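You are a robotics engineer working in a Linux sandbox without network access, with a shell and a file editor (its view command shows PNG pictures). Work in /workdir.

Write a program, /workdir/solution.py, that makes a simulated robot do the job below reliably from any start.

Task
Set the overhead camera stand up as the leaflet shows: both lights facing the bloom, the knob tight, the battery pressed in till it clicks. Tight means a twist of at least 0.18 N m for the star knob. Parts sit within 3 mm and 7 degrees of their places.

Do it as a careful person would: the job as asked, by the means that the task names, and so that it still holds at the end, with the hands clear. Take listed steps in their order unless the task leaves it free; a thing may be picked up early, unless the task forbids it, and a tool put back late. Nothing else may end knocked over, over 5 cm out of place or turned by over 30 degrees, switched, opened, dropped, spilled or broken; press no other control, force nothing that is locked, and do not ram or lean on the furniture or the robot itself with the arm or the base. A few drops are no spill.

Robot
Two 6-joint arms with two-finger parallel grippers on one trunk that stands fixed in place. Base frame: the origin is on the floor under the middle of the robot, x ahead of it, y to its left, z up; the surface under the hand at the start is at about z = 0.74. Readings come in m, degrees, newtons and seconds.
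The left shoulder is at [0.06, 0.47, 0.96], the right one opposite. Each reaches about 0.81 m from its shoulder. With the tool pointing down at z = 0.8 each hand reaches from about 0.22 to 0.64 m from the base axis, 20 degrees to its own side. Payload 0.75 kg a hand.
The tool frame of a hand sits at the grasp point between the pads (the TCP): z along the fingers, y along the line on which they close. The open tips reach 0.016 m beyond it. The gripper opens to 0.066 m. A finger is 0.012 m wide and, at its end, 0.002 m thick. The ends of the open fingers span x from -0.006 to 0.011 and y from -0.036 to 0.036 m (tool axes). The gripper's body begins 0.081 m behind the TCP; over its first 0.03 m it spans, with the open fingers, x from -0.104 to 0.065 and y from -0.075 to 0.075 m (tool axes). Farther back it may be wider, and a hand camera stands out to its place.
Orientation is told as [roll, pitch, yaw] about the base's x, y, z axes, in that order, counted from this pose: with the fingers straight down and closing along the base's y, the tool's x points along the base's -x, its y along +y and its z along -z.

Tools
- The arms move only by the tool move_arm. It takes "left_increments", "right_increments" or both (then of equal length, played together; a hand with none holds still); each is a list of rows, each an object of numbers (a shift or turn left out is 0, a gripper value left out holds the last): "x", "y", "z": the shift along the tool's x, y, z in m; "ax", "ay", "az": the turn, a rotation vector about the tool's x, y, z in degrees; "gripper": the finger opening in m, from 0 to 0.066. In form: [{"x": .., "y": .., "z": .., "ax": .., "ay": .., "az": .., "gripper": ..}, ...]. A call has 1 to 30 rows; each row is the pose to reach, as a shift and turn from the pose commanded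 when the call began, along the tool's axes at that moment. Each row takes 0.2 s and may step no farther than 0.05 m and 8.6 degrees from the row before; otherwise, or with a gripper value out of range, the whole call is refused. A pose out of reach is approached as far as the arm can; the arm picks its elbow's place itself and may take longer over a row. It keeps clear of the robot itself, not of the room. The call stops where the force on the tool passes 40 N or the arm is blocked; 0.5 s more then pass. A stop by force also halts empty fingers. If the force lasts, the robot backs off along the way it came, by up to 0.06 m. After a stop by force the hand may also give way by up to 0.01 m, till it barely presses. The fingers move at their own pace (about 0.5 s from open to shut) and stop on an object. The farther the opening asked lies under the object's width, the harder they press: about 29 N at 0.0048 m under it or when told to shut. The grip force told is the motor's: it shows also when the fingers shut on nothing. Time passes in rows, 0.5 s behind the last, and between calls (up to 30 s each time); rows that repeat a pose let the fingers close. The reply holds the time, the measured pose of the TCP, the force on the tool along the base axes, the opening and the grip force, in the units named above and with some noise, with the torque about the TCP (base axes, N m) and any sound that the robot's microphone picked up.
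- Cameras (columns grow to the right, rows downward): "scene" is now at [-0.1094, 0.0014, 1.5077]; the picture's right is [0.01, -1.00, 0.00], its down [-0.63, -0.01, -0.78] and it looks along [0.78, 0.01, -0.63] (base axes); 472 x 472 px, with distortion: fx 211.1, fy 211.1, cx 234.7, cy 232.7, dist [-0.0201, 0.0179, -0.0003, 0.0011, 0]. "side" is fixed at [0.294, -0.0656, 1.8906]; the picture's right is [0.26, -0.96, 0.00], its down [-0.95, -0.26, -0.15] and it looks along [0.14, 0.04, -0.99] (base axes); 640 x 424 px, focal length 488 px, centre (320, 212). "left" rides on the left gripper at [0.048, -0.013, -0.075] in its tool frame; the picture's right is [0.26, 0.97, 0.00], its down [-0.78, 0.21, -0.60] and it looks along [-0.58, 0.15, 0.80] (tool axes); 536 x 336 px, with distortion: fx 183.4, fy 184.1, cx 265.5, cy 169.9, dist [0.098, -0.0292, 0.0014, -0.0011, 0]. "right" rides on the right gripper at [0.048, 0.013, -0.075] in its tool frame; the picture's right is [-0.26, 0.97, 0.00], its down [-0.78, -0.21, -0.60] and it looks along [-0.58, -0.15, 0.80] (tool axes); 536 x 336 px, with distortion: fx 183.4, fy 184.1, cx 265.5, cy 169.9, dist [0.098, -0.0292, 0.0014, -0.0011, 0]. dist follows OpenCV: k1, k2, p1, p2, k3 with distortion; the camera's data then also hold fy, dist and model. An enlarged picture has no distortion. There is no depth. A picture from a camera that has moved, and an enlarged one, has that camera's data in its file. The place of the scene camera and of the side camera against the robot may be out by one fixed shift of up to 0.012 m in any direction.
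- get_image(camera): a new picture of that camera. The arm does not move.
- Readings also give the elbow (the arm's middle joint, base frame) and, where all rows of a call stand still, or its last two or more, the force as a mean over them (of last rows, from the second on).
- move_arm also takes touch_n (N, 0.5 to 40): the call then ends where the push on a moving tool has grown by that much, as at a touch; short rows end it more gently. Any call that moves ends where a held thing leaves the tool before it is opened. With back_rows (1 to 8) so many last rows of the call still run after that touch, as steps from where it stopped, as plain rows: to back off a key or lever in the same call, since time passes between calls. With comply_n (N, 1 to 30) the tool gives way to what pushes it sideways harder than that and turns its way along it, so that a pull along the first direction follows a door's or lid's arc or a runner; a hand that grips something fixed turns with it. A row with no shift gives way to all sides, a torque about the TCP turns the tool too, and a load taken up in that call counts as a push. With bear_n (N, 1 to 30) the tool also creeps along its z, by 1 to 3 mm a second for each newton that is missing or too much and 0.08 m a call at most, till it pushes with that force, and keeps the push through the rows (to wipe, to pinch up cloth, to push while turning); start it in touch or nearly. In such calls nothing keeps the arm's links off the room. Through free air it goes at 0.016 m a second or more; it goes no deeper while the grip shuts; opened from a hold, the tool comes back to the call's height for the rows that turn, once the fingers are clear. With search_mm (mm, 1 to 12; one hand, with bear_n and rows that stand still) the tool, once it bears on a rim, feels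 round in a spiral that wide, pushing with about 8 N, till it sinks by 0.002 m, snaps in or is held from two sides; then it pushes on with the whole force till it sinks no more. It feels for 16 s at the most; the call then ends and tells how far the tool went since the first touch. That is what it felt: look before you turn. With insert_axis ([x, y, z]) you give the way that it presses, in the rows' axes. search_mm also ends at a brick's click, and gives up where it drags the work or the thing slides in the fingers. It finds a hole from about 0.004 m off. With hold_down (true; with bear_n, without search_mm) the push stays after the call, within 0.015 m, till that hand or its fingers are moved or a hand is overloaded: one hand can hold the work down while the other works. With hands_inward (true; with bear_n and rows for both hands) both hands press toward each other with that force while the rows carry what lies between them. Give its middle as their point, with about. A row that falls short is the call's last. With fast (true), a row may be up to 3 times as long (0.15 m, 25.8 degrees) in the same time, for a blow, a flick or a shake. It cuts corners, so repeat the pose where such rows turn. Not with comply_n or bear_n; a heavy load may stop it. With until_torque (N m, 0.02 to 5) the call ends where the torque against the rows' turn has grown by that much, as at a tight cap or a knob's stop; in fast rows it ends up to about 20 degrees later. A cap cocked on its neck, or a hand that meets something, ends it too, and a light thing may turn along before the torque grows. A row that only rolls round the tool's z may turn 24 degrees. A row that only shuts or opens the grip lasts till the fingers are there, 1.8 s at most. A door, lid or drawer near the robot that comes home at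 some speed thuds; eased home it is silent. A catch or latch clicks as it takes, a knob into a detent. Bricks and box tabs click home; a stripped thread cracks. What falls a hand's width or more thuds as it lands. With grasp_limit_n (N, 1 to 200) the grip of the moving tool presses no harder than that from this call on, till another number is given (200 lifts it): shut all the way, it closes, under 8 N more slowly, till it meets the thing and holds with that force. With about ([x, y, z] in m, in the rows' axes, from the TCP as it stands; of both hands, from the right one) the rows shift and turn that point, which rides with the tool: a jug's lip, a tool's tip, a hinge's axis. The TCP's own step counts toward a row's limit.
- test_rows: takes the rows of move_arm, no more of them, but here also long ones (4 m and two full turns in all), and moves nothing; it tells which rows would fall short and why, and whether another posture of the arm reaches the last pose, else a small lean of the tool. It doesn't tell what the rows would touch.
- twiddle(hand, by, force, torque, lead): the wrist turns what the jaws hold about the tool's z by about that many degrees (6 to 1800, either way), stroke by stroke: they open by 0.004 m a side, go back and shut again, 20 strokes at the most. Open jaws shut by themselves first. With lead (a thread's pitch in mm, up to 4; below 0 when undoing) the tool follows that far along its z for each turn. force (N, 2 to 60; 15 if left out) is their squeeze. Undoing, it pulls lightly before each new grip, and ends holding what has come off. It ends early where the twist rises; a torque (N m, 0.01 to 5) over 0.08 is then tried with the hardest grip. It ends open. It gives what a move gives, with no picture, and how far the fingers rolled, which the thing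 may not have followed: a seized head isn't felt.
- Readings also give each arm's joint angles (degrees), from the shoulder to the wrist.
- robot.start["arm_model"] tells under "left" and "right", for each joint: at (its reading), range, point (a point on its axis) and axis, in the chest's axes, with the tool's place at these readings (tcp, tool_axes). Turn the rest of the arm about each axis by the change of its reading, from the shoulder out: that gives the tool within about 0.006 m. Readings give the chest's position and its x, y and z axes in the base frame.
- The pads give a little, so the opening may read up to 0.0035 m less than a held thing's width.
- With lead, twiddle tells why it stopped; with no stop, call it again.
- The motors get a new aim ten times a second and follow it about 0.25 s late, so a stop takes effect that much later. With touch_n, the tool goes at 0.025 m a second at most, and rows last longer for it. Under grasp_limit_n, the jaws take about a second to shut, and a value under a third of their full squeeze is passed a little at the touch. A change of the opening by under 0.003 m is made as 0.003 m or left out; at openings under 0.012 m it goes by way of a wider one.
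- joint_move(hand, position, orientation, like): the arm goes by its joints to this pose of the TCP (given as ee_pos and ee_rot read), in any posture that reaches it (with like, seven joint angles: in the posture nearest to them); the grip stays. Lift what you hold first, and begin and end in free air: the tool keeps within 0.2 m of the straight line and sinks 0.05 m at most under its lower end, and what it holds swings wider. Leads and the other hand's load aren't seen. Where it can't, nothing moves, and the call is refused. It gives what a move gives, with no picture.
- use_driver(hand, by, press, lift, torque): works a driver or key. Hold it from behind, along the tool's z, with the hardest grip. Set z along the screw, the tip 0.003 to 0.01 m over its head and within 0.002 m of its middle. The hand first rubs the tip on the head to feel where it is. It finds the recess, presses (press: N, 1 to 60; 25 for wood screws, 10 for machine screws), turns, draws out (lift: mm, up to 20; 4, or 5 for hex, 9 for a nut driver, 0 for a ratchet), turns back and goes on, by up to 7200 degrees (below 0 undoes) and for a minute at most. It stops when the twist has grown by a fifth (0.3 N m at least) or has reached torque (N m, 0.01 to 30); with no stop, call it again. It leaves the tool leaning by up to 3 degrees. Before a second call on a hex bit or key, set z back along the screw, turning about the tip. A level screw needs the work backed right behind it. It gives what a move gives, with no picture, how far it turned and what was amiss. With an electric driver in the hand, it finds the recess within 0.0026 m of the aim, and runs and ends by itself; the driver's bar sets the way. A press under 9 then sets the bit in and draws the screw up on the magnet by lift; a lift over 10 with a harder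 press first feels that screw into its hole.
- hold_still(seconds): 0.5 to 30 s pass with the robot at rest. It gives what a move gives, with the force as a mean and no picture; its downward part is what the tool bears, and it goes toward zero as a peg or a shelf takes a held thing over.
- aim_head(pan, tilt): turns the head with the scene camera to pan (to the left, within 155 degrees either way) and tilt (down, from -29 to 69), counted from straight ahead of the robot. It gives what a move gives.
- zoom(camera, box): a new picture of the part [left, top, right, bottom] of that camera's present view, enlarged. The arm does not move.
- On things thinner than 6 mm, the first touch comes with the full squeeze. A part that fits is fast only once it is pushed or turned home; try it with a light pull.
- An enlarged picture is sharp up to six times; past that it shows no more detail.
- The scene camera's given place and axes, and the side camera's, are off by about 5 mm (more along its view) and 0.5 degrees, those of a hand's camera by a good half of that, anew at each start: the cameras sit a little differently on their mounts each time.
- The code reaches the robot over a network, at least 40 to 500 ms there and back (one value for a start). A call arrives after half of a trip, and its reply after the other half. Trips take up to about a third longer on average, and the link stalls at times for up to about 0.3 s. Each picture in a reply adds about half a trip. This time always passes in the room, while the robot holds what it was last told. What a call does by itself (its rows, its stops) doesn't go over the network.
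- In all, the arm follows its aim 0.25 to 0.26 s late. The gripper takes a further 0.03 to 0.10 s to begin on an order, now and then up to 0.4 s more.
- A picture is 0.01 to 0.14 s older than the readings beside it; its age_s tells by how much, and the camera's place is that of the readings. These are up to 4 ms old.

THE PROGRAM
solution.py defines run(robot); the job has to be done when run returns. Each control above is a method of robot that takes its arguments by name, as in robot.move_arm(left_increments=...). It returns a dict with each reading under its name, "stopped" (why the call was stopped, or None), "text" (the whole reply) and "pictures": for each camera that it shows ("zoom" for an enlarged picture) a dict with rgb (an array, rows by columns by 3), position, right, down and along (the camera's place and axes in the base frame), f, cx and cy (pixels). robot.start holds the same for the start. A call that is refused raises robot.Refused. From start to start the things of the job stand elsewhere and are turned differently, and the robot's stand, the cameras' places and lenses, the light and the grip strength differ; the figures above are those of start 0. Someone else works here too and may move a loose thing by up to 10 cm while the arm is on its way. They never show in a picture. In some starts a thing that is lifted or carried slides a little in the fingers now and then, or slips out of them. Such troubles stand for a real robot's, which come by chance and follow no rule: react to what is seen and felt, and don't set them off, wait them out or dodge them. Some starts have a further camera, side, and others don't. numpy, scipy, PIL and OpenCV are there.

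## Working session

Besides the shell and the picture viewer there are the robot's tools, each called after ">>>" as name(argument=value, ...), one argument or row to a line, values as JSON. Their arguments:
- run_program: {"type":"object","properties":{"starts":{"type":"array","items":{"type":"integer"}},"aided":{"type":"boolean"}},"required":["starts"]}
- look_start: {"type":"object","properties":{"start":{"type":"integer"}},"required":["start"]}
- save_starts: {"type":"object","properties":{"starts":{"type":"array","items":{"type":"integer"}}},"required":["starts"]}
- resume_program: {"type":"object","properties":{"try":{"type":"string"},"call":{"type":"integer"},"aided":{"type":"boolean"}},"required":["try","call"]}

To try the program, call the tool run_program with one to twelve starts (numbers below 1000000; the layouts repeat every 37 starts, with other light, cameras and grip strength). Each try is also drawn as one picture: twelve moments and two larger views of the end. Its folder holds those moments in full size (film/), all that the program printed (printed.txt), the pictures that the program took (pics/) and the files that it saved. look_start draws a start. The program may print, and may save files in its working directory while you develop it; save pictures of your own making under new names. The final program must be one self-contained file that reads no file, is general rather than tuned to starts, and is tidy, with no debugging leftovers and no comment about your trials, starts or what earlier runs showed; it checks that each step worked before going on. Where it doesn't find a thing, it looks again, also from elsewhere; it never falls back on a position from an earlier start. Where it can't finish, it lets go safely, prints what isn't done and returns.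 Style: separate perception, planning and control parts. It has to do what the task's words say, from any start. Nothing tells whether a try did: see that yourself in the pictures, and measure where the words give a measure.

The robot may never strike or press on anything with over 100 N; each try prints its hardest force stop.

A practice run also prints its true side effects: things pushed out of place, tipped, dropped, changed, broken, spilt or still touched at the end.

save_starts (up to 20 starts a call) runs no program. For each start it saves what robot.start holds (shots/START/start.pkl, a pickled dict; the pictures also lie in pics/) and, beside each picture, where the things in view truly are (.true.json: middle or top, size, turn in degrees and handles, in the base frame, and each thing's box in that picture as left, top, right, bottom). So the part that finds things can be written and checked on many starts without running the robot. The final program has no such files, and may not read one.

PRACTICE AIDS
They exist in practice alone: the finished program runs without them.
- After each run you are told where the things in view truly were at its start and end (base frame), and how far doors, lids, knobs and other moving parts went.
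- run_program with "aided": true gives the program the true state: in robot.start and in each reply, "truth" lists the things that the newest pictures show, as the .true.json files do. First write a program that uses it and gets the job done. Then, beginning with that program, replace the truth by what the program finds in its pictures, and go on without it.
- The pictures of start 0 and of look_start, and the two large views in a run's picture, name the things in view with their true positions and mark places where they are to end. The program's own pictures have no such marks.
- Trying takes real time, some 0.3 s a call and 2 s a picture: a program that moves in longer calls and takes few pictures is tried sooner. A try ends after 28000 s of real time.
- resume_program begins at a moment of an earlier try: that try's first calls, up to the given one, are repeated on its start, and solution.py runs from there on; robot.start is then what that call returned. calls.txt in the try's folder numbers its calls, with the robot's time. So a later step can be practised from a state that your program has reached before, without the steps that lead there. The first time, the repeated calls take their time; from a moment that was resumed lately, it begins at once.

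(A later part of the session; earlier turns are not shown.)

```bash
cd /workdir && cat src/j_skills.py
```

```text
# ======================================================================================================================
# Control: the things a pair of hands can do
# ======================================================================================================================

class Worker:
    """Looks, picks, puts down, fits, screws, presses and slides. A skill that goes wrong raises a Setback."""

    def __init__(self, robot):
        self.arms = {hand: Arm(robot, hand) for hand in HANDS}
        self.bench = Bench()
        self.room = Room(self.bench, self.arms)
        self.eyes = Eyes(robot, self.arms, self.bench)

    # ---- getting about and looking

    def go(self, arm, goal):
        """Takes an arm to joint angles, or its tool to a pose, by a free route."""
        q = goal if goal.ndim == 1 else arm.chain.solve(goal, 5 * DEG)
        if q is None:
            raise Setback(f'the {arm.hand} hand cannot reach its goal')
        route, partner = self.room.route(arm, q), self.partner(arm)
        if route is None and not partner.load and (retreat := self.room.route(partner, partner.rest)) is not None:
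            partner.glide(retreat)
            route = self.room.route(arm, q)
        if route is None:
            raise Setback(f'the {arm.hand} arm finds no free way')
        arm.glide(route, 0.7 if arm.load else 1)

    def peer(self, arm, *arguments, **options):
        """Takes a hand to a lookout, and says whether there was one."""
        route = self.room.lookout(arm, *arguments, **options)
        if route is not None:
            arm.glide(route)
        return route is not None

    def park(self, *arms):
        for arm in arms or sorted(self.arms.values(), key=lambda arm: -arm.pose[2, 3]):
            if np.abs(arm.q - arm.rest).max() > 8 * DEG:
                self.go(arm, arm.rest)
            if not arm.load and arm.opening < OPEN:
                arm.grip(OPEN)

    def withdraw(self, arm):
        """Draws a hand that is close to anything straight back or, if it holds a part, straight up."""
        if clearance(arm.bodies(), self.room.obstacles(arm)) < 0.02:
            arm.relax()
            if not arm.load and 3 * MM < arm.gap > arm.opening + 1 * MM:
                arm.grip(arm.gap + 10 * MM)
            arm.retreat((arm.load.kind.entry + 15 * MM) * EZ if arm.load else -0.04 * arm.pose[:3, 2])

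    def partner(self, arm):
        return self.arms[other_hand(arm.hand)]

    def nearest_arm(self, point):
        return min(self.arms.values(), key=lambda arm: norm(point - arm.chain.shoulder))

    def calibrate(self):
        """Looks at the slabs from many sides, to learn where the hands and the cameras truly are; says if that worked."""
        calibration = Calibration({hand: arm.chain for hand, arm in self.arms.items()}, self.bench)
        for slab in self.bench.slabs.values():
            self.eyes.sight_slab(calibration, 'scene', slab)
        for arm in self.arms.values():
            board = min((self.bench[name] for name in BOARDS), key=lambda slab: norm(slab.middle - arm.chain.shoulder))
            visited = [arm.q]

            def taste(angles, sights):
                novelty = np.min([norm((angles - q) * (1, 1, 1, 1, 1.5, 0.6), axis=1) for q in visited], axis=0)
                return 6 * ramp(sights[:, 2], 0.72, 0.4) - 1.5 * np.minimum(novelty, 1.6) + 0.6 * norm((angles - arm.q) * TRAVEL, axis=1)

            for i, slab in enumerate([self.bench['base']] * 3 + [board] * 6 + [self.bench['base']] * 4):
                if self.peer(arm, slab.middle[None], 0.26 if i < 4 else 0.22, taste, but=[slab]):
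                    visited.append(arm.q)
                    self.eyes.sight_slab(calibration, arm.hand, slab)
            self.park(arm)
        return all(calibration.agreeing(hand) >= 8 for hand in HANDS)

    def sides(self, part, count, steepness):
        """Takes the nearer hand round a part, and at each stop gives the camera to use."""
        arm, sights = self.nearest_arm(part.middle), []
        self.park(self.partner(arm))

        def taste(angles, ways):
            alike = np.max([ways @ sight for sight in sights] or [0 * ways[:, 0]], axis=0)
            return 3 * np.abs(ways[:, 2] - steepness) + 4 * ramp(alike, 0.55, 1) + 1.5 * norm((angles - arm.q) * TRAVEL, axis=1)

        for _ in range(count):
            arm.opening = OPEN
            close = self.peer(arm, apply(part.pose, part.shape.skin[::40]), 0.09 + 0.7 * part.shape.radius, taste, but=[part])
            if close:
                sights.append(unit(arm.chain.camera(arm.q)[:3, 3] - part.middle))
            yield arm.hand if close else 'scene'

    def examine(self, part):
        """Looks at a part and at the loose parts next to it from three sides, to find just how they lie."""
        near = [other for other in self.bench.neighbours(part, part.pose, Shape.NEAR) if not other.examined]
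        views = {thing: [] for thing in [*near, part]}
        for camera in self.sides(part, 3, 0.75):
            for thing, seen in views.items():
                seen.append(self.eyes.look(camera, thing.middle, 2 * thing.shape.radius + 0.05, 0.4))
        for thing, seen in views.items():
            fit, merit = find_part(seen, thing, self.bench, thing.middle)
            if merit > 0.3 and norm(apply(fit.pose, thing.shape.middle) - thing.middle) < 0.035:
                thing.pose, thing.examined = fit.pose, True
            elif thing is part:
                part.mirages, part.pose = (*part.mirages, part.middle), None
                raise Setback(f'the {part.name} is not where it was')

    def hunt(self, part):
        """Searches the table for a part with the hands' cameras, patch by patch."""
        for y, x in itertools.product((0, -0.25, -0.5, 0.25, 0.5), (0.36, 0.6)):
            point = np.array([x, y, TABLE])
            arm = self.nearest_arm(point)
            self.park(self.partner(arm))
            if self.peer(arm, point[None], 0.2, lambda angles, ways: -4 * ways[:, 2] + norm((angles - arm.q) * TRAVEL, axis=1)):
                fit, merit = find_part([self.eyes.look(arm.hand, point, 0.32)], part, self.bench, point, 0.22)
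                if merit > 0.3:
                    part.pose = fit.pose
                    return
        raise Setback(f'the {part.name} is nowhere to be seen')

    # ---- picking and putting down

    def take_hold(self, arm, thing, grip, opening):
        """Brings the open fingers round a thing, watching it on the way, and shuts them."""
        self.park(self.partner(arm))
        arm.opening = opening
        self.go(arm, backed(thing.pose @ grip.tool, APPROACH))
        for distance in (18 * MM, 0):
            if not self.eyes.watch(arm, thing):
                raise Setback(f'the {thing.name} is not where it was')
            arm.straight(backed(thing.pose @ grip.tool, distance), pace=8 * MM if distance else 4 * MM)
        arm.settle(thing.pose @ grip.tool, FINGERTIP, 1 * MM, 3)
        arm.grip(0, thing.kind.squeeze)
        if not 0.88 * grip.width - 2 * MM < arm.gap < grip.width + (6 if thing.shape.ragged else 2.5) * MM:
            self.let_go(arm, opening)
            raise Setback(f'the fingers did not close on the {thing.name} as they should')

    def let_go(self, arm, opening):
        arm.relax()
        arm.carry(None)
        arm.grip(opening)
        arm.retreat((5 * MM - APPROACH) * arm.pose[:3, 2])

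    def pick(self, part, move):
        arm, part.pose = move.arm, move.start
        self.take_hold(arm, part, move.grip, move.opening)
        part.pose, part.examined, width = arm.pose @ inv(move.grip.tool), False, arm.gap
        arm.carry(part)
        arm.straight(moved(arm.pose, (part.kind.entry + LIFT) * EZ), pace=5 * MM)
        if arm.gap < width - 4 * MM or not self.eyes.measure_load(arm):
            raise Setback(f'the {part.name} did not come along')

    def put_down(self, move):
        arm, part = move.arm, move.arm.load
        self.go(arm, moved(move.end, LIFT * EZ) @ inv(arm.held))
        self.eyes.measure_load(arm)
        arm.straight(moved(move.end, 4 * MM * EZ) @ inv(arm.held), pace=5 * MM)
        arm.straight(moved(move.end, -1.5 * MM * EZ) @ inv(arm.held), pace=2 * MM, learn=False)
        self.let_go(arm, move.end_opening)
        part.pose = move.end

    # ---- fitting

    def post_observer(self, arm, step, tool, sights):
        """Brings the other hand's camera to where it sees the joint from a new side; gives the cameras to use."""
        observer, kind = self.partner(arm), step.kind
        mouth = step.mouth + 3 * MM * EZ
        angles = arm.chain.solve_all(np.array([tool, backed(tool, APPROACH), moved(tool, kind.entry * EZ)]), 8 * DEG)
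        keep_off = [body for q in angles if not np.isnan(q[0]) for body in arm.chain.bodies(q, OPEN)]
        if kind.screwed:
            keep_off += [(hand_with(OPEN), tool @ frame(rz(turn))) for turn in np.arange(12) * np.pi / 6]
        last = sights[-1] if sights else arm.chain.camera(arm.q)[:3, 3] - mouth

        def taste(angles, ways):
            alike = np.abs(unit(ways * (1, 1, 0)) @ unit(last * (1, 1, 0)))
            alike = 6 * ramp(alike, 0.5, 1) if sights else 1.2 * alike
            return 3 * np.abs(ways[:, 2] - 0.35) + alike + 0.7 * norm((angles - observer.q) * TRAVEL, axis=1)

        points = mouth + np.array([EX, EY, -EX, -EY, EZ]) * 6 * MM
        if not self.peer(observer, points, 0.16 if kind.screwed else 0.12, taste, keep_off, [arm.load]):
            self.park(observer)
            return [arm.hand, 'scene']
        sights.append(observer.chain.camera(observer.q)[:3, 3] - mouth)
        return [arm.hand, observer.hand, 'scene']

    def fit(self, step, move):
        """Lines the held part up over its place by sight, eases it in, pushes it home, lets go and sees that it is there."""
        arm, part, kind, sights, cameras = move.arm, move.arm.load, step.kind, [], []
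        down, loose = -step.target[:3, 2], part.shape.ragged

        def tool(height, aside=np.zeros(3)):
            return moved(kind.like(step.target, move.end), height * step.target[:3, 2] + aside) @ inv(arm.held)

        def foot():
            return apply(arm.held, np.array(kind.foot))

        def look(span=0.1):
            return self.eyes.joint_views(step, part, cameras, arm.hand, span)

        def look_anew():
            cameras[:] = self.post_observer(arm, step, tool(0), sights)
            return look()

        def measure(views, first=False):
            if not self.eyes.measure_joint(step, part, views, first):
                raise Setback(f'the {part.name} or its place does not show')

        self.go(arm, tool(kind.entry + LIFT))
        measure(look_anew() + look(0.24)[:-1] + (look_anew()[1:] if loose else []), first=True)
        for attempt in range(10):
            arm.straight(tool(kind.entry + 6 * MM), pace=5 * MM, learn=attempt == 0)
            measure(look() + (look_anew()[1:] if loose or attempt % 3 == 2 else []))
            aside = step.target[:3, :3] @ rz(2.4 * attempt)[:, 0] * 0.35 * MM * np.sqrt(max(attempt - 2, 0))
            for _ in range(3):
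                arm.settle(tool(kind.entry + 6 * MM, aside), foot(), 1.5 * MM, 3)
                if arm.thread(foot(), step.mouth + aside) < 1.3 * MM or step.entered(part.pose):
                    break
                arm.straight(tool(kind.entry + 7 * MM, aside), pace=3 * MM, learn=False)
            if loose:
                arm.straight(tool(kind.entry - 3 * MM, aside), pace=1 * MM, learn=False)
            arm.push(tool(kind.entry - 4 * MM, aside), foot(), kind.push * down, stir=not loose)
            measure(look())
            if step.entered(part.pose):
                break
            arm.relax()
            arm.retreat(-down * max(kind.entry + 5 * MM - step.miss(part.pose)[2], 0))
        else:
            raise Setback(f'the {part.name} does not go in')
        part.pose = moved(part.pose, -step.target[:3, :2] @ step.miss(part.pose)[:2])
        arm.carry(part)
        depth, clicks = 6 * MM * kind.screwed, arm.clicks
        arm.straight(tool(depth - 1 * MM), pace=2 * MM, learn=False)
        for force in np.arange(6, 28, 3) if kind.clicks else kind.push * np.array([0.6, 1.2]):
            if arm.clicks > clicks or not kind.clicks and step.miss(part.pose)[2] < depth + 0.5 * MM:
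                break
            arm.push(tool(depth), foot(), force * down, stir=not kind.clicks or force > 16)
        if kind.screwed:
            arm.relax()
            arm.roll(160 * DEG - arm.q[5], 15 * DEG, bear_n=5)
        step.assign(part)
        self.let_go(arm, move.end_opening)
        part.pose = kind.like(part.pose, step.target)
        if kind.clicks and arm.clicks > clicks:
            part.pose = step.target
        elif not self.seated(step, look()):
            raise Setback(f'the {part.name} is not in its place')

    def seated(self, step, views):
        return self.eyes.measure_joint(step, step.part, views) and step.seats(step.part.pose)

    def inspect(self, step):
        """Looks at a part on the stand from three sides, and says whether it is in its place."""
        views = [self.eyes.joint_views(step, step.part, [camera], span=0.13)[0] for camera in self.sides(step.part, 3, 0.45)]
        views[0].doubt = 0
        return self.seated(step, views)

    def screw(self, step):
        """Turns the knob down stroke by stroke, and then tightens it."""
        arm, knob, tip, opening = self.nearest_arm(step.part.middle), step.part, FINGERTIP * EZ, 0.046
        height = np.clip(step.miss(knob.pose)[2], 0, 7 * MM)

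        def tool(above):
            """The tool on the knob's axis, rolled as it is now."""
            axes = swing(arm.pose[:3, 2], -step.target[:3, 2]) @ arm.pose[:3, :3]
            return frame(axes, apply(step.target, (above + 15 * MM) * EZ) - axes @ tip)

        self.park(self.partner(arm))
        arm.opening = opening
        self.go(arm, tool(height + 0.03))
        arm.roll(-60 * DEG * int((arm.q[5] + 170 * DEG) / (60 * DEG)), 23 * DEG)
        for _ in range(14):
            arm.straight(tool(height), pace=3 * MM)
            arm.settle(tool(height), tip, 0.8 * MM, 3)
            arm.grip(0, 12)
            if arm.gap < 0.026:
                break
            stopped = arm.roll(min(300 * DEG, 150 * DEG - arm.q[5]), 15 * DEG, until_torque=0.12)
            if stopped and height < 2.5 * MM and self.tighten(arm):
                self.let_go(arm, opening)
                return
            height = max(height - 0.85 * MM, 0)
            arm.grip(opening)
            arm.roll(-60 * DEG * int((arm.q[5] + 170 * DEG) / (60 * DEG)), 23 * DEG)
        self.let_go(arm, opening)
        raise Setback('the knob does not get tight')

    @staticmethod
    def tighten(arm):
        arm.grip(0)
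        for _ in range(14):
            arm.roll(1.5 * DEG, 0.6 * DEG)
            if abs(arm.torque @ arm.pose[:3, 2]) > 0.36:
                return True
        return False

    # ---- sliding the base

    def drag_base(self, arm, grip, goal):
        """Drags the base by a socket, pulling that upward to take some weight off the table."""
        base = self.bench['base']
        self.take_hold(arm, base, grip, grip.width + 16 * MM)
        tools = drag_path(base.pose, goal, grip, 22)[0]
        arm.straight(moved(tools[1], 18 * MM * EZ), pace=3 * MM, learn=False)
        arm.trace(moved(tools[2:], 18 * MM * EZ), learn=False)
        arm.straight(goal @ grip.tool, pace=3 * MM, learn=False)
        self.bench.shift(base, goal)
        self.let_go(arm, grip.width + 22 * MM)
```

```bash
cd /workdir && cat dev/off.py && cat dev/trial.py | head -120 && ls runs/041_start18 && free -m
```

```text
"""offline helper: from off import *; w=load('29/22','s8')"""
import sys,os; sys.path.insert(0,'/workdir/dev'); os.makedirs('/tmp/off',exist_ok=True); os.chdir('/tmp/off')
import trial, builtins
from trial import *
trial.L=lambda *a:builtins.print(*a)
print=builtins.print
def load(run,name):
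    a,b=run.split('/'); return restore(None,f'/workdir/runs/{int(a):03d}_start{b}/{name}.pkl')
"""dev wrapper: runs the src with logging hooks"""
import resource,glob,sys,time,pickle,traceback,os,functools as _ft
sys.path.insert(0,'/workdir/dev')
for _f in sorted(glob.glob('/workdir/src/[a-z]_*.py')): exec(compile(open(_f).read(),_f,'exec'))
from mont import mont,label
from kin import short
LONG=dict(base='base',plinth='plinth',bloom='bloom',light='light',col='column',boom='boom',knob='knob',cw='counterweight',cam='camera',bat='battery',mic='microphone',B1='parts board',B2='gear board')
np.set_printoptions(precision=1,suppress=True,linewidth=220)
K6=np.array([1e3]*3+[57.3]*3)
class G: n=0; t=0; log=None; truth={}; t0=time.time(); pic=0; job=None; last=None
def L(*a):
    if G.log is None: G.log=open('log.txt','w')
    print(f'{G.n:4d} {time.time()-G.t0:4.0f}s',*a,file=G.log,flush=True)
class Rec:
    def __init__(s,robot): s.r=robot; s.start=robot.start; s.Refused=robot.Refused; s.calls=open('moves.txt','w')
    def __getattr__(s,name):
        f=getattr(s.r,name)
        def call(**k):
            try: r=f(**k)
            except s.Refused as e: L('REFUSED',name,str(e)[:200]); raise
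            G.n+=1
            for t in r.get('truth',[]):
                n=LONG.get(short.get(t['name']))
                if n: G.truth[n]=[u for u in G.truth.get(n,[]) if n=='light' and u[1]==G.n]+[(t,G.n)]
            if 'left_ee_pos' in r:
                G.last=r; h=k.get('hand') or ('left' if 'left_increments' in k else 'right')
                extra=[l for l in r['text'].split('\n') if l and not l.startswith(('stops so far','t:','left_','right_','chest','head',"left joints","right joints"))]
                if extra: L('  !',' '.join(extra)[:230])
                print(G.n,r['t'],name,h,len(k.get(h+'_increments',[])),{a:b for a,b in k.items() if a not in('left_increments','right_increments','position','orientation','like','hand')},r[h+'_ee_pos'],r[h+'_force'],r[h+'_torque'],r[h+'_finger_gap'],r[h+'_grip_force'],file=s.calls,flush=True)
            return r
        return call
def tr(thing):
    c=G.truth.get(thing.name)
    if not c or thing.pose is None: return ''
    t,n=min(c,key=lambda u:norm(thing.middle-u[0]['centre']))
    return f'[err {(thing.middle-t["centre"])*1e3} tilt {np.arccos(np.clip(thing.pose[2,2],-1,1))/DEG:.0f}/{t["tilt"]}{" old" if G.n-n>6 else ""}]'
def draw(view,items,others=()):
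    im=(255*(view.rgb/255.)**0.7).astype('u1')
    for k,(shape,pose) in enumerate(items):
        m=EdgeMatch(view,shape,pose,list(others)+items[:k]+items[k+1:],3)
        for u,v in m.pixels: cv2.circle(im,(int(round(u*16)),int(round(v*16))),11,((0,255,0),(255,0,255),(0,255,255))[k],-1,cv2.LINE_AA,4)
    return im
def save(tag,ims):
    os.makedirs('v',exist_ok=True); ims=[cv2.resize(i,(i.shape[1]*336//i.shape[0],336)) for i in ims]
    cv2.imwrite(f'v/{G.n:04d}_{tag}.jpg',label(np.hstack(ims),f'{G.n} {tag}')[...,::-1],[1,88])
def hook(owner,name,before=None,after=None):
    f=owner[name] if isinstance(owner,dict) else getattr(owner,name)
    @_ft.wraps(f)
    def g(*a,**k):
        c=before(*a,**k) if before else None; t=time.time(); r=f(*a,**k); G.dt=time.time()-t
        if after: after(r,c,*a,**k)
        return r
    if isinstance(owner,dict): owner[name]=g
    else: setattr(owner,name,g)
def _fe(r,c,views,guesses,others=(),*a,**k): G.fits=(views,r,others)
hook(globals(),'fit_edges',None,_fe)
hook(Evidence,'merit',None,lambda r,c,s,fit:G.__dict__.get('ms',[]).append((r,G.fits)))
DUMP=set()
def _r0(s,views,guesses,widths,focus=None):
    G.ms=[]
    if list(guesses)[0].name in DUMP:
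        os.makedirs('d',exist_ok=True); vs=[copy.copy(v) for v in views]
        for v in vs: v.__dict__.pop('palette',None); v.smooth=None
        pickle.dump((vs,guesses,widths,focus,s.bench,{n:G.truth.get(n) for n in [t.name for t in guesses]},sys._getframe(2).f_code.co_name),open(f'd/{G.n:04d}.pkl','wb'))
def _refit(r,c,s,views,guesses,*a,**k):
    m,G.fits=G.ms[0]; b=max(G.ms,key=lambda e:e[0]); n=len(G.ms)
    if b[0]>m+0.15: m,G.fits=b
    if list(guesses)[0].shape.ragged: m,G.fits=G.ms[-1]; n-=1
    G.ms=[]; r=f'{m:.2f}'+('' if r else ' FAIL')+(' REGAIN' if n>1 else '')
    _,fits,others=G.fits; th=list(guesses)
    L('   refit',sys._getframe(2).f_code.co_name,r,*[f'| {t.name} s{f.support:.2f} n{f.count} d{offset(frame(g.pose[:3,:3],apply(g.pose,t.shape.middle)),frame(f.pose[:3,:3],apply(f.pose,t.shape.middle)))*K6}' for t,f,g in zip(th,fits,guesses.values())],tr(th[0]))
    save(th[0].name.replace(' ',''),[draw(v,[(f.shape,f.pose) for f in fits],others) for v in [v for v in views if v.size[0]!=v.size[1] or len(views)<4][:3]])
hook(Eyes,'refit',_r0,_refit)
def _fp(r,c,views,thing,bench,near=None,*a,**k):
    if near is None: G.searched=getattr(G,'searched',[])+[f'{thing.name[:4]}{r[1]:.1f}']; return
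    if r[0] is None: L('   find',thing.name,'NONE'); save('none',[v.rgb for v in views]); return
    T=Thing(thing.name,r[0].pose); L('   find',thing.name,f'{r[1]:.2f} s{r[0].support:.2f} moved {(T.middle-near)*1e3} {G.dt:.1f}s',tr(T)); save('find_'+thing.name,[draw(v,[(T.shape,T.pose)]) for v in views[:3]])
hook(globals(),'find_part',None,_fp)
def _fps(r,c,view,bench,parts):
    L('survey',f'front {bench.front:.3f} wall {bench.wall:.2f}',f'base {bench["base"].pose[:2,3]*1e3} {heading(bench["base"].pose)/DEG:.0f}',[p.name for p in parts if p.pose is None],*getattr(G,'searched',[]),f'{G.dt:.0f}s',f'{resource.getrusage(0).ru_maxrss/1024:.0f}MB'); G.searched=[]
    im=(255*(view.rgb/255.)**0.7).astype('u1')
    for t in bench.things():
        for u,v in EdgeMatch(view,t.shape,t.pose,(),3).pixels: cv2.circle(im,(int(u),int(v)),1,(0,255,0),-1)
    os.makedirs('v',exist_ok=True); cv2.imwrite(f'v/{G.n:04d}_survey.jpg',im[...,::-1])
hook(globals(),'find_parts',None,_fps)
def _ss(r,c,s,cal,camera,slab):
    v,f,o=G.fits; f=f[0]; e=cal._error(cal.values,*cal.sightings[-1]) if len(cal.sightings)>c else None; cal._hand_out(); G.cal=cal
    G.cl=getattr(G,'cl',[])+[f'{camera[0]}{slab.name[0]}{f.support*10:.0f}'+('-' if e is None else f'/{(e**2).mean():.1f}')]
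    if e is None or (e**2).mean()>6: save('cal',[draw(v[0],[(f.shape,f.pose)],o)])
hook(Eyes,'sight_slab',lambda s,cal,*a:len(cal.sightings),_ss)
def _cal(r,c,s):
    cal=G.cal; L('calibrated',r,' '.join(G.cl),'| final',' '.join(f'{(cal._error(cal.values,*x)**2).mean():.1f}' for x in cal.sightings)); G.cl=[]; cal._hand_out()
    for h in HANDS: L('   ',h,cal.values[cal.FIELDS[h]]/np.r_[[DEG]*6,[MM]*3,[DEG]*3,[MM]*3,[DEG]*2])
    L('    scene',cal.scene_error*K6,*[tr(t) for t in s.bench.slabs.values()])
hook(Worker,'calibrate',None,_cal)
def _plan(r,c,s,*a):
    if r is None: L(' plan',s.part.name,'NONE',len(s.openings),f'{G.dt:.1f}s'); return
    g=r.grip.tool; tl=lambda P:f'{np.arccos(min(1,-(P@g)[2,2]))/DEG:.0f}'
    L(' plan',s.part.name,'held' if s.holder else '',r.arm.hand,f'cost {r.cost:.1f} last {r.last} w{r.grip.width*1e3:.0f} tip {apply(g,FINGERTIP)*1e3} tilts {tl(r.start)}>{tl(r.end)} open {r.opening*1e3:.0f},{r.end_opening*1e3:.0f} to {r.end[:3,3]*1e3} st {len(s.stations)} chk {len(s.openings)} {G.dt:.1f}s')
hook(Transfer,'plan',None,_plan)
hook(Room,'route',None,lambda r,c,s,arm,goal:G.dt>1.5 and L('   route',r is not None and len(r),f'{G.dt:.1f}s'))
hook(Room,'lookout',None,lambda r,c,*a,**k:(G.dt>1.5 or r is None) and L('   lookout',r is not None,f'{G.dt:.1f}s'))
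hook(Worker,'take_hold',None,lambda r,c,s,arm,th,g,o:L('  hold',th.name,f'gap {arm.gap*1e3:.1f}/{g.width*1e3:.0f}',offset(th.pose@g.tool,arm.pose)*K6))
hook(Worker,'drag_base',lambda s,arm,g,goal:L(' drag',arm.hand,f'w{g.width*1e3:.0f} tilt {np.arccos(-g.tool[2,2])/DEG:.0f}',offset(s.bench['base'].pose,goal)*K6),None)
def _mj(r,c,s,step,p,*a,**k):
    arm=next((a for a in s.arms.values() if a.load is p),None); T=p.kind.like(step.target,p.pose); f=np.array(p.kind.foot,float)
    L('  joint',p.name,(apply(p.pose,f)-apply(T,f))@step.target[:3,:3]*1e3,offset(T,p.pose)[3:]/DEG,f'entry {p.kind.entry*1e3:.0f} gap {arm.gap*1e3 if arm else 0:.1f}',tr(p))
hook(Eyes,'measure_joint',None,_mj)
_print=print
def print(*a,**k):
    if 'file' in k: _print(*a,**k)
    else:
        L('**',*a)
        if sys.exc_info()[0] not in (None,Setback): L('** Error',traceback.format_exc(limit=-3))
hook(globals(),'plan_slide',None,lambda r,c,room,fixed,*a:L(' slide',len(r),r[-1][:2,3]*1e3,f'{heading(r[-1])/DEG:.0f} awk {awkwardness(r[[0,-1]],room)} {G.dt:.0f}s'))
hook(Job,'do',lambda s,step:L('== step',step.name),None)
def _fr(r,c,s,thing,views): L('   rock',thing.name,offset(c,thing.pose)*K6,f'{G.dt:.1f}s')
hook(Eyes,'follow_rocking',lambda s,thing,views:thing.pose,_fr)
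def _fs(r,c,views,pose,covers):
    a=angle(r[:3,2],pose[:3,2])/DEG
base.pkl
calls.txt
film
film.png
log.txt
moves.txt
pics
printed.txt
s0.pkl
s1.pkl
s10.pkl
s2.pkl
s3.pkl
s4.pkl
s5.pkl
s6.pkl
s7.pkl
s8.pkl
s9.pkl
solution.py
v
               total        used        free      shared  buff/cache   available
Mem:            3984         378        3361          13         508        3606
Swap:              0           0           0
```

```bash
cd /workdir && cat src/i_eyes.py && cat src/h_control.py
```

```text
# ======================================================================================================================
# Perception: taking pictures, and keeping the bench up to date with them
# ======================================================================================================================

class Eyes:
    """The head's camera and the two on the hands."""

    ZOOM = 6

    def __init__(self, robot, arms, bench):
        self.robot, self.arms, self.bench = robot, arms, bench
        self.lenses = {hand: View.of(robot.start['pictures'][hand]) for hand in HANDS}
        self.scene_error = np.zeros(6)

    def aim_head(self, pan=0):
        self.robot.aim_head(pan=pan, tilt=50)
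        self.lenses['scene'] = View.of(self.robot.get_image(camera='scene')['pictures']['scene'])

    def _lens(self, camera):
        lens, arm = copy.copy(self.lenses[camera]), self.arms.get(camera)
        lens.pose = arm.chain.camera(arm.q) if arm else nudged(lens.pose, self.scene_error)
        return lens

    def _zoom(self, camera, centre, factor):
        half = self.lenses[camera].size / factor / 2
        centre = np.clip(centre, half, self.lenses[camera].size - half)
        view = View.of(self.robot.zoom(camera=camera, box=np.r_[centre - half, centre + half].tolist())['pictures']['zoom'])
        if camera in self.arms:
            self.arms[camera].locate(self.arms[camera].q, view.pose @ inv(self.arms[camera].chain.told_mount))
        view.pose = self._lens(camera).pose
        return self._with_arms(view, camera)

    def _with_arms(self, view, camera):
        bodies = []
        for hand, arm in self.arms.items():
            own = [(hand_with(arm.gap, fingers_only=True), arm.pose)]
            bodies += own if hand == camera else arm.chain.bodies(arm.q, arm.gap) + [arm.chain.upper_arm(arm.q)]
        view.blockers = [(shape, inv(view.pose) @ pose) for shape, pose in bodies]
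        return view

    def look(self, camera, point, span, doubt=1.0):
        """An enlarged view that shows about span metres around a point."""
        lens = self._lens(camera)
        factor = lens.size.min() * max(lens.local(point)[2], 0.02) ** 2 / norm(point - lens.eye) / lens.f / span
        view = self._zoom(camera, lens.project(point), np.clip(factor, 1.2, self.ZOOM))
        view.doubt = doubt
        return view

    def overview(self):
        """The whole table, put together from enlarged tiles."""
        lens = self._lens('scene')
        pixels = lens.project(np.array([[x, y, z] for x, z in ((0.18, TABLE), (0.78, TABLE), (0.66, 0.95)) for y in (-0.72, 0.66)]))
        tile = lens.size[0] / self.ZOOM
        spans = zip(np.maximum(pixels.min(0), 0) + tile / 2, np.minimum(pixels.max(0), lens.size) - tile / 2)
        centres = itertools.product(*(np.linspace(low, high, int((high - low) / (tile - 7)) + 2) for low, high in spans))
        return self._with_arms(mosaic([self._zoom('scene', np.array(centre), self.ZOOM) for centre in centres]), 'scene')

    def sight_slab(self, calibration, camera, slab):
        """Measures a slab's pose as one camera sees it, for the calibration."""
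        view = self.look(camera, slab.middle, 0.3 if camera in HANDS else 0.34, doubt=0)
        trials = [(trial, fit_edges([trial], [guess(slab, 15 * MM, 4 * DEG)], self.bench.bodies([slab]), widths)[0])
                  for trial in (view, caught(view, slab.shape, slab.pose)) for widths in ((7, 4, 2.5, 1.5), (3, 2, 1.5))]
        view, fit = max(trials, key=lambda trial: trial[1].support * trial[1].count)
        if fit.support > 0.5 and fit.count > 80:
            calibration.add(camera, self.arms[camera].q if camera in HANDS else self.lenses[camera].pose, slab.name, view, fit)
            self.scene_error = calibration.scene_error

    def refit(self, views, guesses, widths, focus=None):
        """Fits things, given with their guesses, to the views and notes their poses. If the first of them fits badly, it is
        sought nearby by its colours. Says whether they show."""
        (thing, first), *rest = guesses.items()
        covers, others = [(entry.shape, entry.pose) for _, entry in rest], self.bench.bodies(guesses)
        evidence = Evidence(views[:2], thing, thing.middle, self.bench, covers=covers)

        def fitted(pose):
            fits = fit_edges(views, [replace(first, pose=pose), *(entry for _, entry in rest)], others, widths, focus)
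            return evidence.merit(fits[0]), fits

        merit, fits = fitted(first.pose)
        if merit < 0.2 or fits[0].support < 0.6:
            poses = climb(lambda poses: (poses, evidence.scores(poses, 2)), np.tile(first.pose, (4, 1, 1)), thing.shape.middle,
                          (6 * MM,) * 3, (0.15,) * 3, 12, 16, 0.15)[0]
            better, other_fits = max(map(fitted, poses), key=lambda outcome: outcome[0])
            if better > merit + 0.15:
                merit, fits = better, other_fits
        if thing.shape.ragged:
            merit, fits = fitted(find_stalk(views, fits[0].pose, covers + others))
        sparse_but_sure = fits[0].count >= 30 and fits[0].support + evidence.scores(fits[0].pose[None])[0] > 0.55
        if merit < 0.05 and not sparse_but_sure or min(fit.support for fit in fits) < 0.45:
            return False
        for thing, fit in reversed(list(zip(guesses, fits))):
            self.bench.shift(thing, fit.pose)
        for arm in self.arms.values():
            arm.carry(arm.load)
        return True

    def watch(self, arm, thing, shift=2 * MM, turn=2 * DEG):
        """Corrects a thing's pose by one hand's camera alone, and says whether it shows."""
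        view = self.look(arm.hand, thing.middle, 2 * thing.shape.radius + 0.03, doubt=0)
        return self.refit([view], {thing: guess(thing, shift, turn)}, (12, 6, 3, 1.5))

    def in_hand(self, arm, doubt=1.0):
        """A guess for the part in the fingers, which mostly slides along them and pivots between them."""
        shift, turn = ((2, 1, 2), (5, 5, 5)) if arm.load.shape.ragged else np.array([(2, 0.5, 2), (1.5, 5, 1.5)]) * doubt
        return guess(arm.load, np.array(shift) * MM, np.array(turn) * DEG, apply(arm.pose, FINGERTIP), arm.pose[:3, :3])

    def measure_load(self, arm):
        """Finds how the part sits in the fingers, and says whether it shows."""
        part = arm.load
        views = [self.look(camera, part.middle, 2 * part.shape.radius + 0.03, camera != arm.hand) for camera in (arm.hand, 'scene')]
        return self.refit(views, {part: self.in_hand(arm)}, (14, 7, 3, 1.5))

    def joint_views(self, step, part, cameras, own=None, span=0.1):
        """Views of where a part meets what it goes on. They are all brought into line with that of the own camera."""
        centre = (step.mouth + 2 * apply(part.pose, np.array(part.kind.foot)) + part.middle) / 4
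        return [self.look(camera, centre, span, camera != own) for camera in cameras]

    def follow_rocking(self, thing, views):
        """Finds from a thing on the column, or from the column itself, which way that leans in its socket."""
        base, column = self.bench['base'], self.bench['column']
        socket, axes = apply(base.pose, np.array([0, 65, 25]) * MM), base.pose[:3, :3]
        entry, fits = guess(thing, 0.6 * MM, 1.5 * DEG, socket), []
        for lean in np.array([0 * EX, EX, -EX, EY, -EY]) * 2 * DEG:
            start = frame(rot(axes @ lean), socket) @ moved(thing.pose, -socket)
            fits += fit_edges(views, [replace(entry, pose=start)], self.bench.bodies([thing]), (6, 3, 1.5))
            if fits[0].support > 0.88:
                break
        best = max(fits, key=lambda fit: fit.support - 0.03 * (fit is not fits[0]))
        self.bench.shift(column, best.pose @ inv(thing.pose) @ column.pose)

    def measure_joint(self, step, part, views, first=False):
        """Finds how a part, held or let go, stands to what it goes on; says whether both show."""
        parent, column = step.parent, self.bench['column']
        if parent in [column, *self.bench.riders(column)]:
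            self.follow_rocking(parent, views)
        holder = next((arm for arm in self.arms.values() if arm.load is part), None)
        tilt = 0.25 if parent.name == 'base' else 1.5
        guesses = {part: self.in_hand(holder, 1 if first else 0.6) if holder else guess(part, 3 * MM, 3 * DEG),
                   parent: guess(parent, (2 if first else 0.8) * MM, np.array([tilt, tilt, 1.5]) * DEG * (1 if first else 0.4), step.mouth)}
        return self.refit(views, guesses, (10, 5, 2.5, 1.5), step.mouth)


# ======================================================================================================================
# Control: moving the soft, sticky arms accurately
# ======================================================================================================================

ROW_SHIFT, ROW_TURN, ROWS = 0.045, 7.5 * DEG, 30
STIFFNESS = np.array([150, 280, 420, 50, 160, 10])    # of the joints, in N m a radian


class Arm:
    """Drives one arm along joint paths. Each joint trails its command by its friction; the commands allow for that."""

    def __init__(self, robot, hand):
        self.robot, self.hand = robot, hand
        self.chain = Chain(robot.start, hand)
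        self.load = self.held = None    # the part in the fingers, and its pose in the tool's frame
        self.opening, self.grip_limit = OPEN, 200
        self.trim, self.clicks = np.zeros((2, 6)), 0
        self._read(robot.start)
        self.aim = self.q
        self.sync()

    @property
    def pose(self):
        return self.chain.tool(self.q)

    @property
    def rest(self):
        """The joint angles at which the arm is out of everything's way."""
        return self.chain.solve(frame(DOWNWARD, [0.25, 1.12 * self.chain.shoulder[1], 1.15]))

    def bodies(self, q=None, gap=None):
        """The hand, the forearm and the load as (shape, pose) pairs, as they are now or at other joint angles."""
        bodies = self.chain.bodies(self.q if q is None else q, self.gap if gap is None else gap)
        return bodies + [(self.load.shape, bodies[0][1] @ self.held)] if self.load else bodies

    def carry(self, part):
        """Notes that a part, at the pose it has now, moves with the hand; None if nothing does."""
        self.load, self.held = part, part and inv(self.pose) @ part.pose

    def locate(self, q, told):
        """Takes the arm's place from rough joint angles and the tool's pose as the robot tells it."""
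        self.q = self.chain.sharpened(q, told)
        if self.load:
            self.load.pose = self.pose @ self.held

    def _read(self, reply):
        axes = Rotation.from_euler('xyz', reply[f'{self.hand}_ee_rot'], degrees=True).as_matrix() @ DOWNWARD
        angles = np.delete(reply[f'{self.hand}_joint angles'], 2) * DEG * self.chain.signs
        self.locate(angles, frame(axes, reply[f'{self.hand}_ee_pos']))
        self.gap, self.torque = reply[f'{self.hand}_finger_gap'], np.array(reply[f'{self.hand}_torque'])
        self.clicks += any(line.startswith('heard') and ('snap' in line or 'click' in line) for line in reply['text'].splitlines())

    def _lags(self, q):
        """Where the joints come to rest against their commands after rising (row 0) and after falling (row 1)."""
        reach = norm((self.chain.links(q)[1] - self.chain.shoulder)[:2])
        return np.array([[-0.16, 1.43 * reach - 0.41, -0.05, -0.2, -0.18, -0.22],
                         [0.15, 4.96 * reach + 0.16, 0.77, 0.24, 0.24, 0.22]]) * DEG + self.trim

    def _call(self, steps, **options):
        """Makes one call with rows given as poses in the commanded tool frame; gives why it was stopped, if it was."""
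        rows = [dict(zip(('x', 'y', 'z', 'ax', 'ay', 'az', 'gripper'), np.r_[step[:3, 3], rotvec(step) / DEG, self.opening].tolist()))
                for step in steps]
        return self._move(rows, **options)

    def _move(self, rows, **options):
        try:
            reply = self.robot.move_arm(**{f'{self.hand}_increments': rows}, **options)
        except self.robot.Refused as refusal:
            self.sync()
            raise Setback(f'a move of the {self.hand} arm was refused') from refusal
        self._read(reply)
        if reply['stopped'] or 'bear_n' in options or 'out of reach' in reply['text']:
            self.aim = self.q
            self.sync()
        if reply['stopped'] and not options:
            raise Setback(f'the {self.hand} arm {reply["stopped"]}')
        return reply['stopped']

    def _send(self, aims, **options):
        """Sends joint commands as rows, with rows put in wherever a step would be too long; says if all were done."""
        commands, last = [], self.aim
        for aim in aims:
            step = offset(self.chain.told(last), self.chain.told(aim))
            pieces = int(max(norm(step[:3]) / ROW_SHIFT, norm(step[3:]) / ROW_TURN)) + 1
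            commands += [last + (aim - last) * (i + 1) / pieces for i in range(pieces)]
            last = aim
        for first in range(0, len(commands), ROWS):
            batch, back = commands[first:first + ROWS], inv(self.chain.told(self.aim))
            self.aim = batch[-1]
            if self._call([back @ self.chain.told(aim) for aim in batch], **options):
                return False
        return True

    def sync(self):
        """Gives the arm a known command, which holds it where it is without pressing on anything."""
        aim = self.q - self._lags(self.q).mean(0)
        pose = self.chain.told(aim)
        turns = Rotation.from_matrix(pose[:3, :3] @ DOWNWARD).as_euler('xyz', degrees=True)
        try:
            self._read(self.robot.joint_move(hand=self.hand, position=pose[:3, 3].tolist(), orientation=turns.tolist(),
                                             like=np.insert(aim * self.chain.signs / DEG, 2, 0).tolist()))
            self.aim = aim
        except self.robot.Refused:
            pass

    def relax(self):
        """Takes back whatever push the command holds."""
        self._send([self.q - self._lags(self.q).mean(0)] * 2)

    def follow(self, path, learn=True, **options):
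        """Goes through the joint angles of the path, one row each, and says whether it got through unstopped."""
        aims, aim, last, before, sense = [], self.aim, self.q, self.q, np.zeros(6)
        for q in path:
            moving = np.abs(q - last) > 0.03 * DEG
            sense = np.where(moving, np.sign(q - last), sense)
            aim = np.where(moving, q - np.where(sense > 0, *self._lags(q)), aim)
            last = np.where(moving, q, last)
            aims.append(aim)
        if not self._send(aims + aims[-1:], **options):
            return False
        if learn and np.abs(self.q - last).max() > 2.5 * DEG:
            self.sync()
            return True
        for j in np.flatnonzero(sense) if learn else ():
            stuck = abs(self.q[j] - before[j]) < 0.03 * DEG
            self.trim[int(sense[j] < 0), j] += np.clip((self.q[j] - last[j]) * (1 if stuck else 0.5), -0.3 * DEG, 0.3 * DEG)
        self.trim = np.clip(self.trim, -1.2 * DEG, 1.2 * DEG)
        return True

    def glide(self, corners, speed=1.0):
        """Moves along straight joint-space legs through the corners, easing in and out."""
        corners = np.array([self.q] + list(corners))
        fine = np.vstack([np.linspace(a, b, 12, endpoint=False) for a, b in zip(corners, corners[1:])] + [corners[-1:]])
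        poses = [self.chain.told(q) for q in fine]
        steps = [offset(a, b) for a, b in zip(poses, poses[1:])]
        costs = [max(norm(s[:3]) / 0.036, norm(s[3:]) / (6 * DEG), np.abs(dq).max() / (8 * DEG)) + 1e-6
                 for s, dq in zip(steps, np.diff(fine, axis=0))]
        along = np.r_[0, np.cumsum(costs)] / speed
        count = int(along[-1]) + 3
        weights = np.minimum(np.minimum(np.arange(1, count + 1), np.arange(count, 0, -1)), 3)
        marks = np.cumsum(weights) / weights.sum() * along[-1]
        self.follow(np.stack([np.interp(marks, along, fine[:, j]) for j in range(6)], 1))

    def trace(self, poses, **options):
        """Moves the tool through the poses, one row each."""
        path = self.chain.solve_all(np.array(poses), 8 * DEG)
        if not np.abs(np.diff(np.vstack([self.q, path]), axis=0)).max() < 25 * DEG:
            raise Setback(f'the {self.hand} hand cannot reach its goal')
        return self.follow(path, **options)

    def straight(self, pose, pace=0.01, **options):
        """Moves the tool to a pose along a straight line, by about pace a row."""
        step = offset(self.pose, pose)
        count = int(max(norm(step[:3]) / pace, norm(step[3:]) / (3 * DEG))) + 1
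        return self.trace([nudged(self.pose, step * (i + 1) / count) for i in range(count)], **options)

    def retreat(self, shift):
        """Shifts the tool along a straight line, leaning it as little as the joints' ranges ask."""
        leans = np.vstack([0 * EZ, *(directions(20) * lean * DEG for lean in (4, 8, 14, 22))])
        goals = np.array([nudged(self.pose, np.r_[shift, lean]) for lean in leans])
        near = np.abs(self.chain.solve_all(goals, 4 * DEG) - self.q).max(1) < 40 * DEG
        self.straight(goals[near.argmax()], pace=6 * MM, learn=False)

    def settle(self, pose, point, within, tries=8):
        """Corrects the arm till a point that rides with the tool is at its place; its height matters less."""
        for _ in range(tries):
            error = (apply(pose, point) - apply(self.pose, point)) * (1, 1, 0.5)
            if norm(error) < within and norm(offset(self.pose, pose)[3:]) < 0.7 * DEG:
                break
            self.straight(pose, pace=3 * MM)

    def _arc(self, point, goal):
        """For a point that rides with the tool and is lowered by the shoulder alone: how far aside each joint takes it (a column
        each) and how far aside the goal lies (the last column), and the same downward, in radians of the shoulder."""
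        J = self.chain.jacobian(self.q)
        ways = np.c_[J[:3] + np.cross(J[3:].T, self.pose[:3, :3] @ point).T, goal - apply(self.pose, point)]
        down = ways[2] / ways[2, 1]
        return (ways - np.outer(ways[:, 1], down))[:2], down

    def thread(self, point, mouth):
        """Lowers a point that rides with the tool just past a mouth, and gives by how much it missed. Each joint that moves adds
        scatter, so two joints do the aiming, with a run-up from above, and then the shoulder alone does the lowering."""
        lags, bias = self._lags(self.q), np.zeros(6)
        aim = self.q - lags.mean(0)
        for tries_left in range(6, -1, -1):
            aside, down = self._arc(point, mouth)
            pair, turns = [3, 4] if abs(np.linalg.det(aside[:, 3:5])) > 0.008 else [0, 2], np.zeros(6)
            turns[pair] = np.linalg.solve(aside[:, pair], aside[:, 6])
            aim[3:5] = (self.q + turns - lags.mean(0))[3:5]
            if norm(aside[:, 6]) < 0.5 * MM or not tries_left:
                break
            turns *= np.abs(turns) * norm(aside[:, :6], axis=0) > 0.25 * MM
            if (height := down[6] - down[:6] @ turns) < 0.25 * DEG:
                turns[1] = height - 0.6 * DEG
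            wanted, rising, used = self.q + turns, down[:6] > 0, turns != 0
            aim = np.where(used, wanted - np.where(rising, *lags) - bias, aim)
            run_up = used * np.where(rising, 1, -1) * (lags[1] - lags[0] + 0.8 * DEG)
            self._send([aim - run_up] * 2 + [aim] * 2)
            bias += 0.35 * used * (self.q - wanted)
        aim[1] = self.q[1] - lags[0, 1]
        dip = self._arc(point, mouth - 2 * MM * EZ)[1][6] * np.eye(6)[1]
        self._send([aim + dip * share for share in (0, 0.25, 0.5, 0.75, 1, 1)])
        return norm(self._arc(point, mouth)[0][:, 6])

    def roll(self, turn, pace, **options):
        """Turns the tool about its own axis; gives why that was stopped, if it was."""
        count = int(abs(turn) / pace) + 1
        self.aim = self.aim + turn * np.eye(6)[5]
        return self._move([{'az': turn / DEG * (i + 1) / count} for i in range(count)], **options)

    def push(self, pose, point, force, stir=True):
        """Presses toward a pose with a force through a point that rides with the tool. Each joint is commanded as far beyond
        its place as its stiffness asks, so the tool does not tilt. The light joints may stir it round meanwhile."""
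        q = self.chain.solve(pose, 8 * DEG)
        if q is None:
            raise Setback(f'the {self.hand} hand cannot reach its goal')
        torques, lags = self.chain.jacobian(q).T @ np.r_[force, np.cross(pose[:3, :3] @ point, force)], self._lags(q)
        aim = q + torques / STIFFNESS - lags.mean(0) + np.diff(lags, axis=0)[0] / 2 * np.clip(torques / 0.5, -1, 1)
        swirl = [np.array([0.5 * np.cos(turn), 0, 0, 0.8 * np.cos(turn), 0.6 * np.sin(turn), 0]) * DEG * np.sin(turn / 6)
                 for turn in np.arange(1, 24 * stir) * np.pi / 4]
        self._send([self.aim + (aim - self.aim) * share for share in (0.25, 0.5, 0.75)] + [aim + step for step in swirl] + [aim] * 2)

    def grip(self, opening, limit=200):
        """Opens or shuts the fingers, pressing with the limit at most."""
        self.opening = float(np.clip(opening, 0, OPEN))
        options = {} if limit == self.grip_limit else {'grasp_limit_n': limit}
        self.grip_limit = limit
        self._send([self.aim] * (3 if limit == 200 else 8), **options)
```

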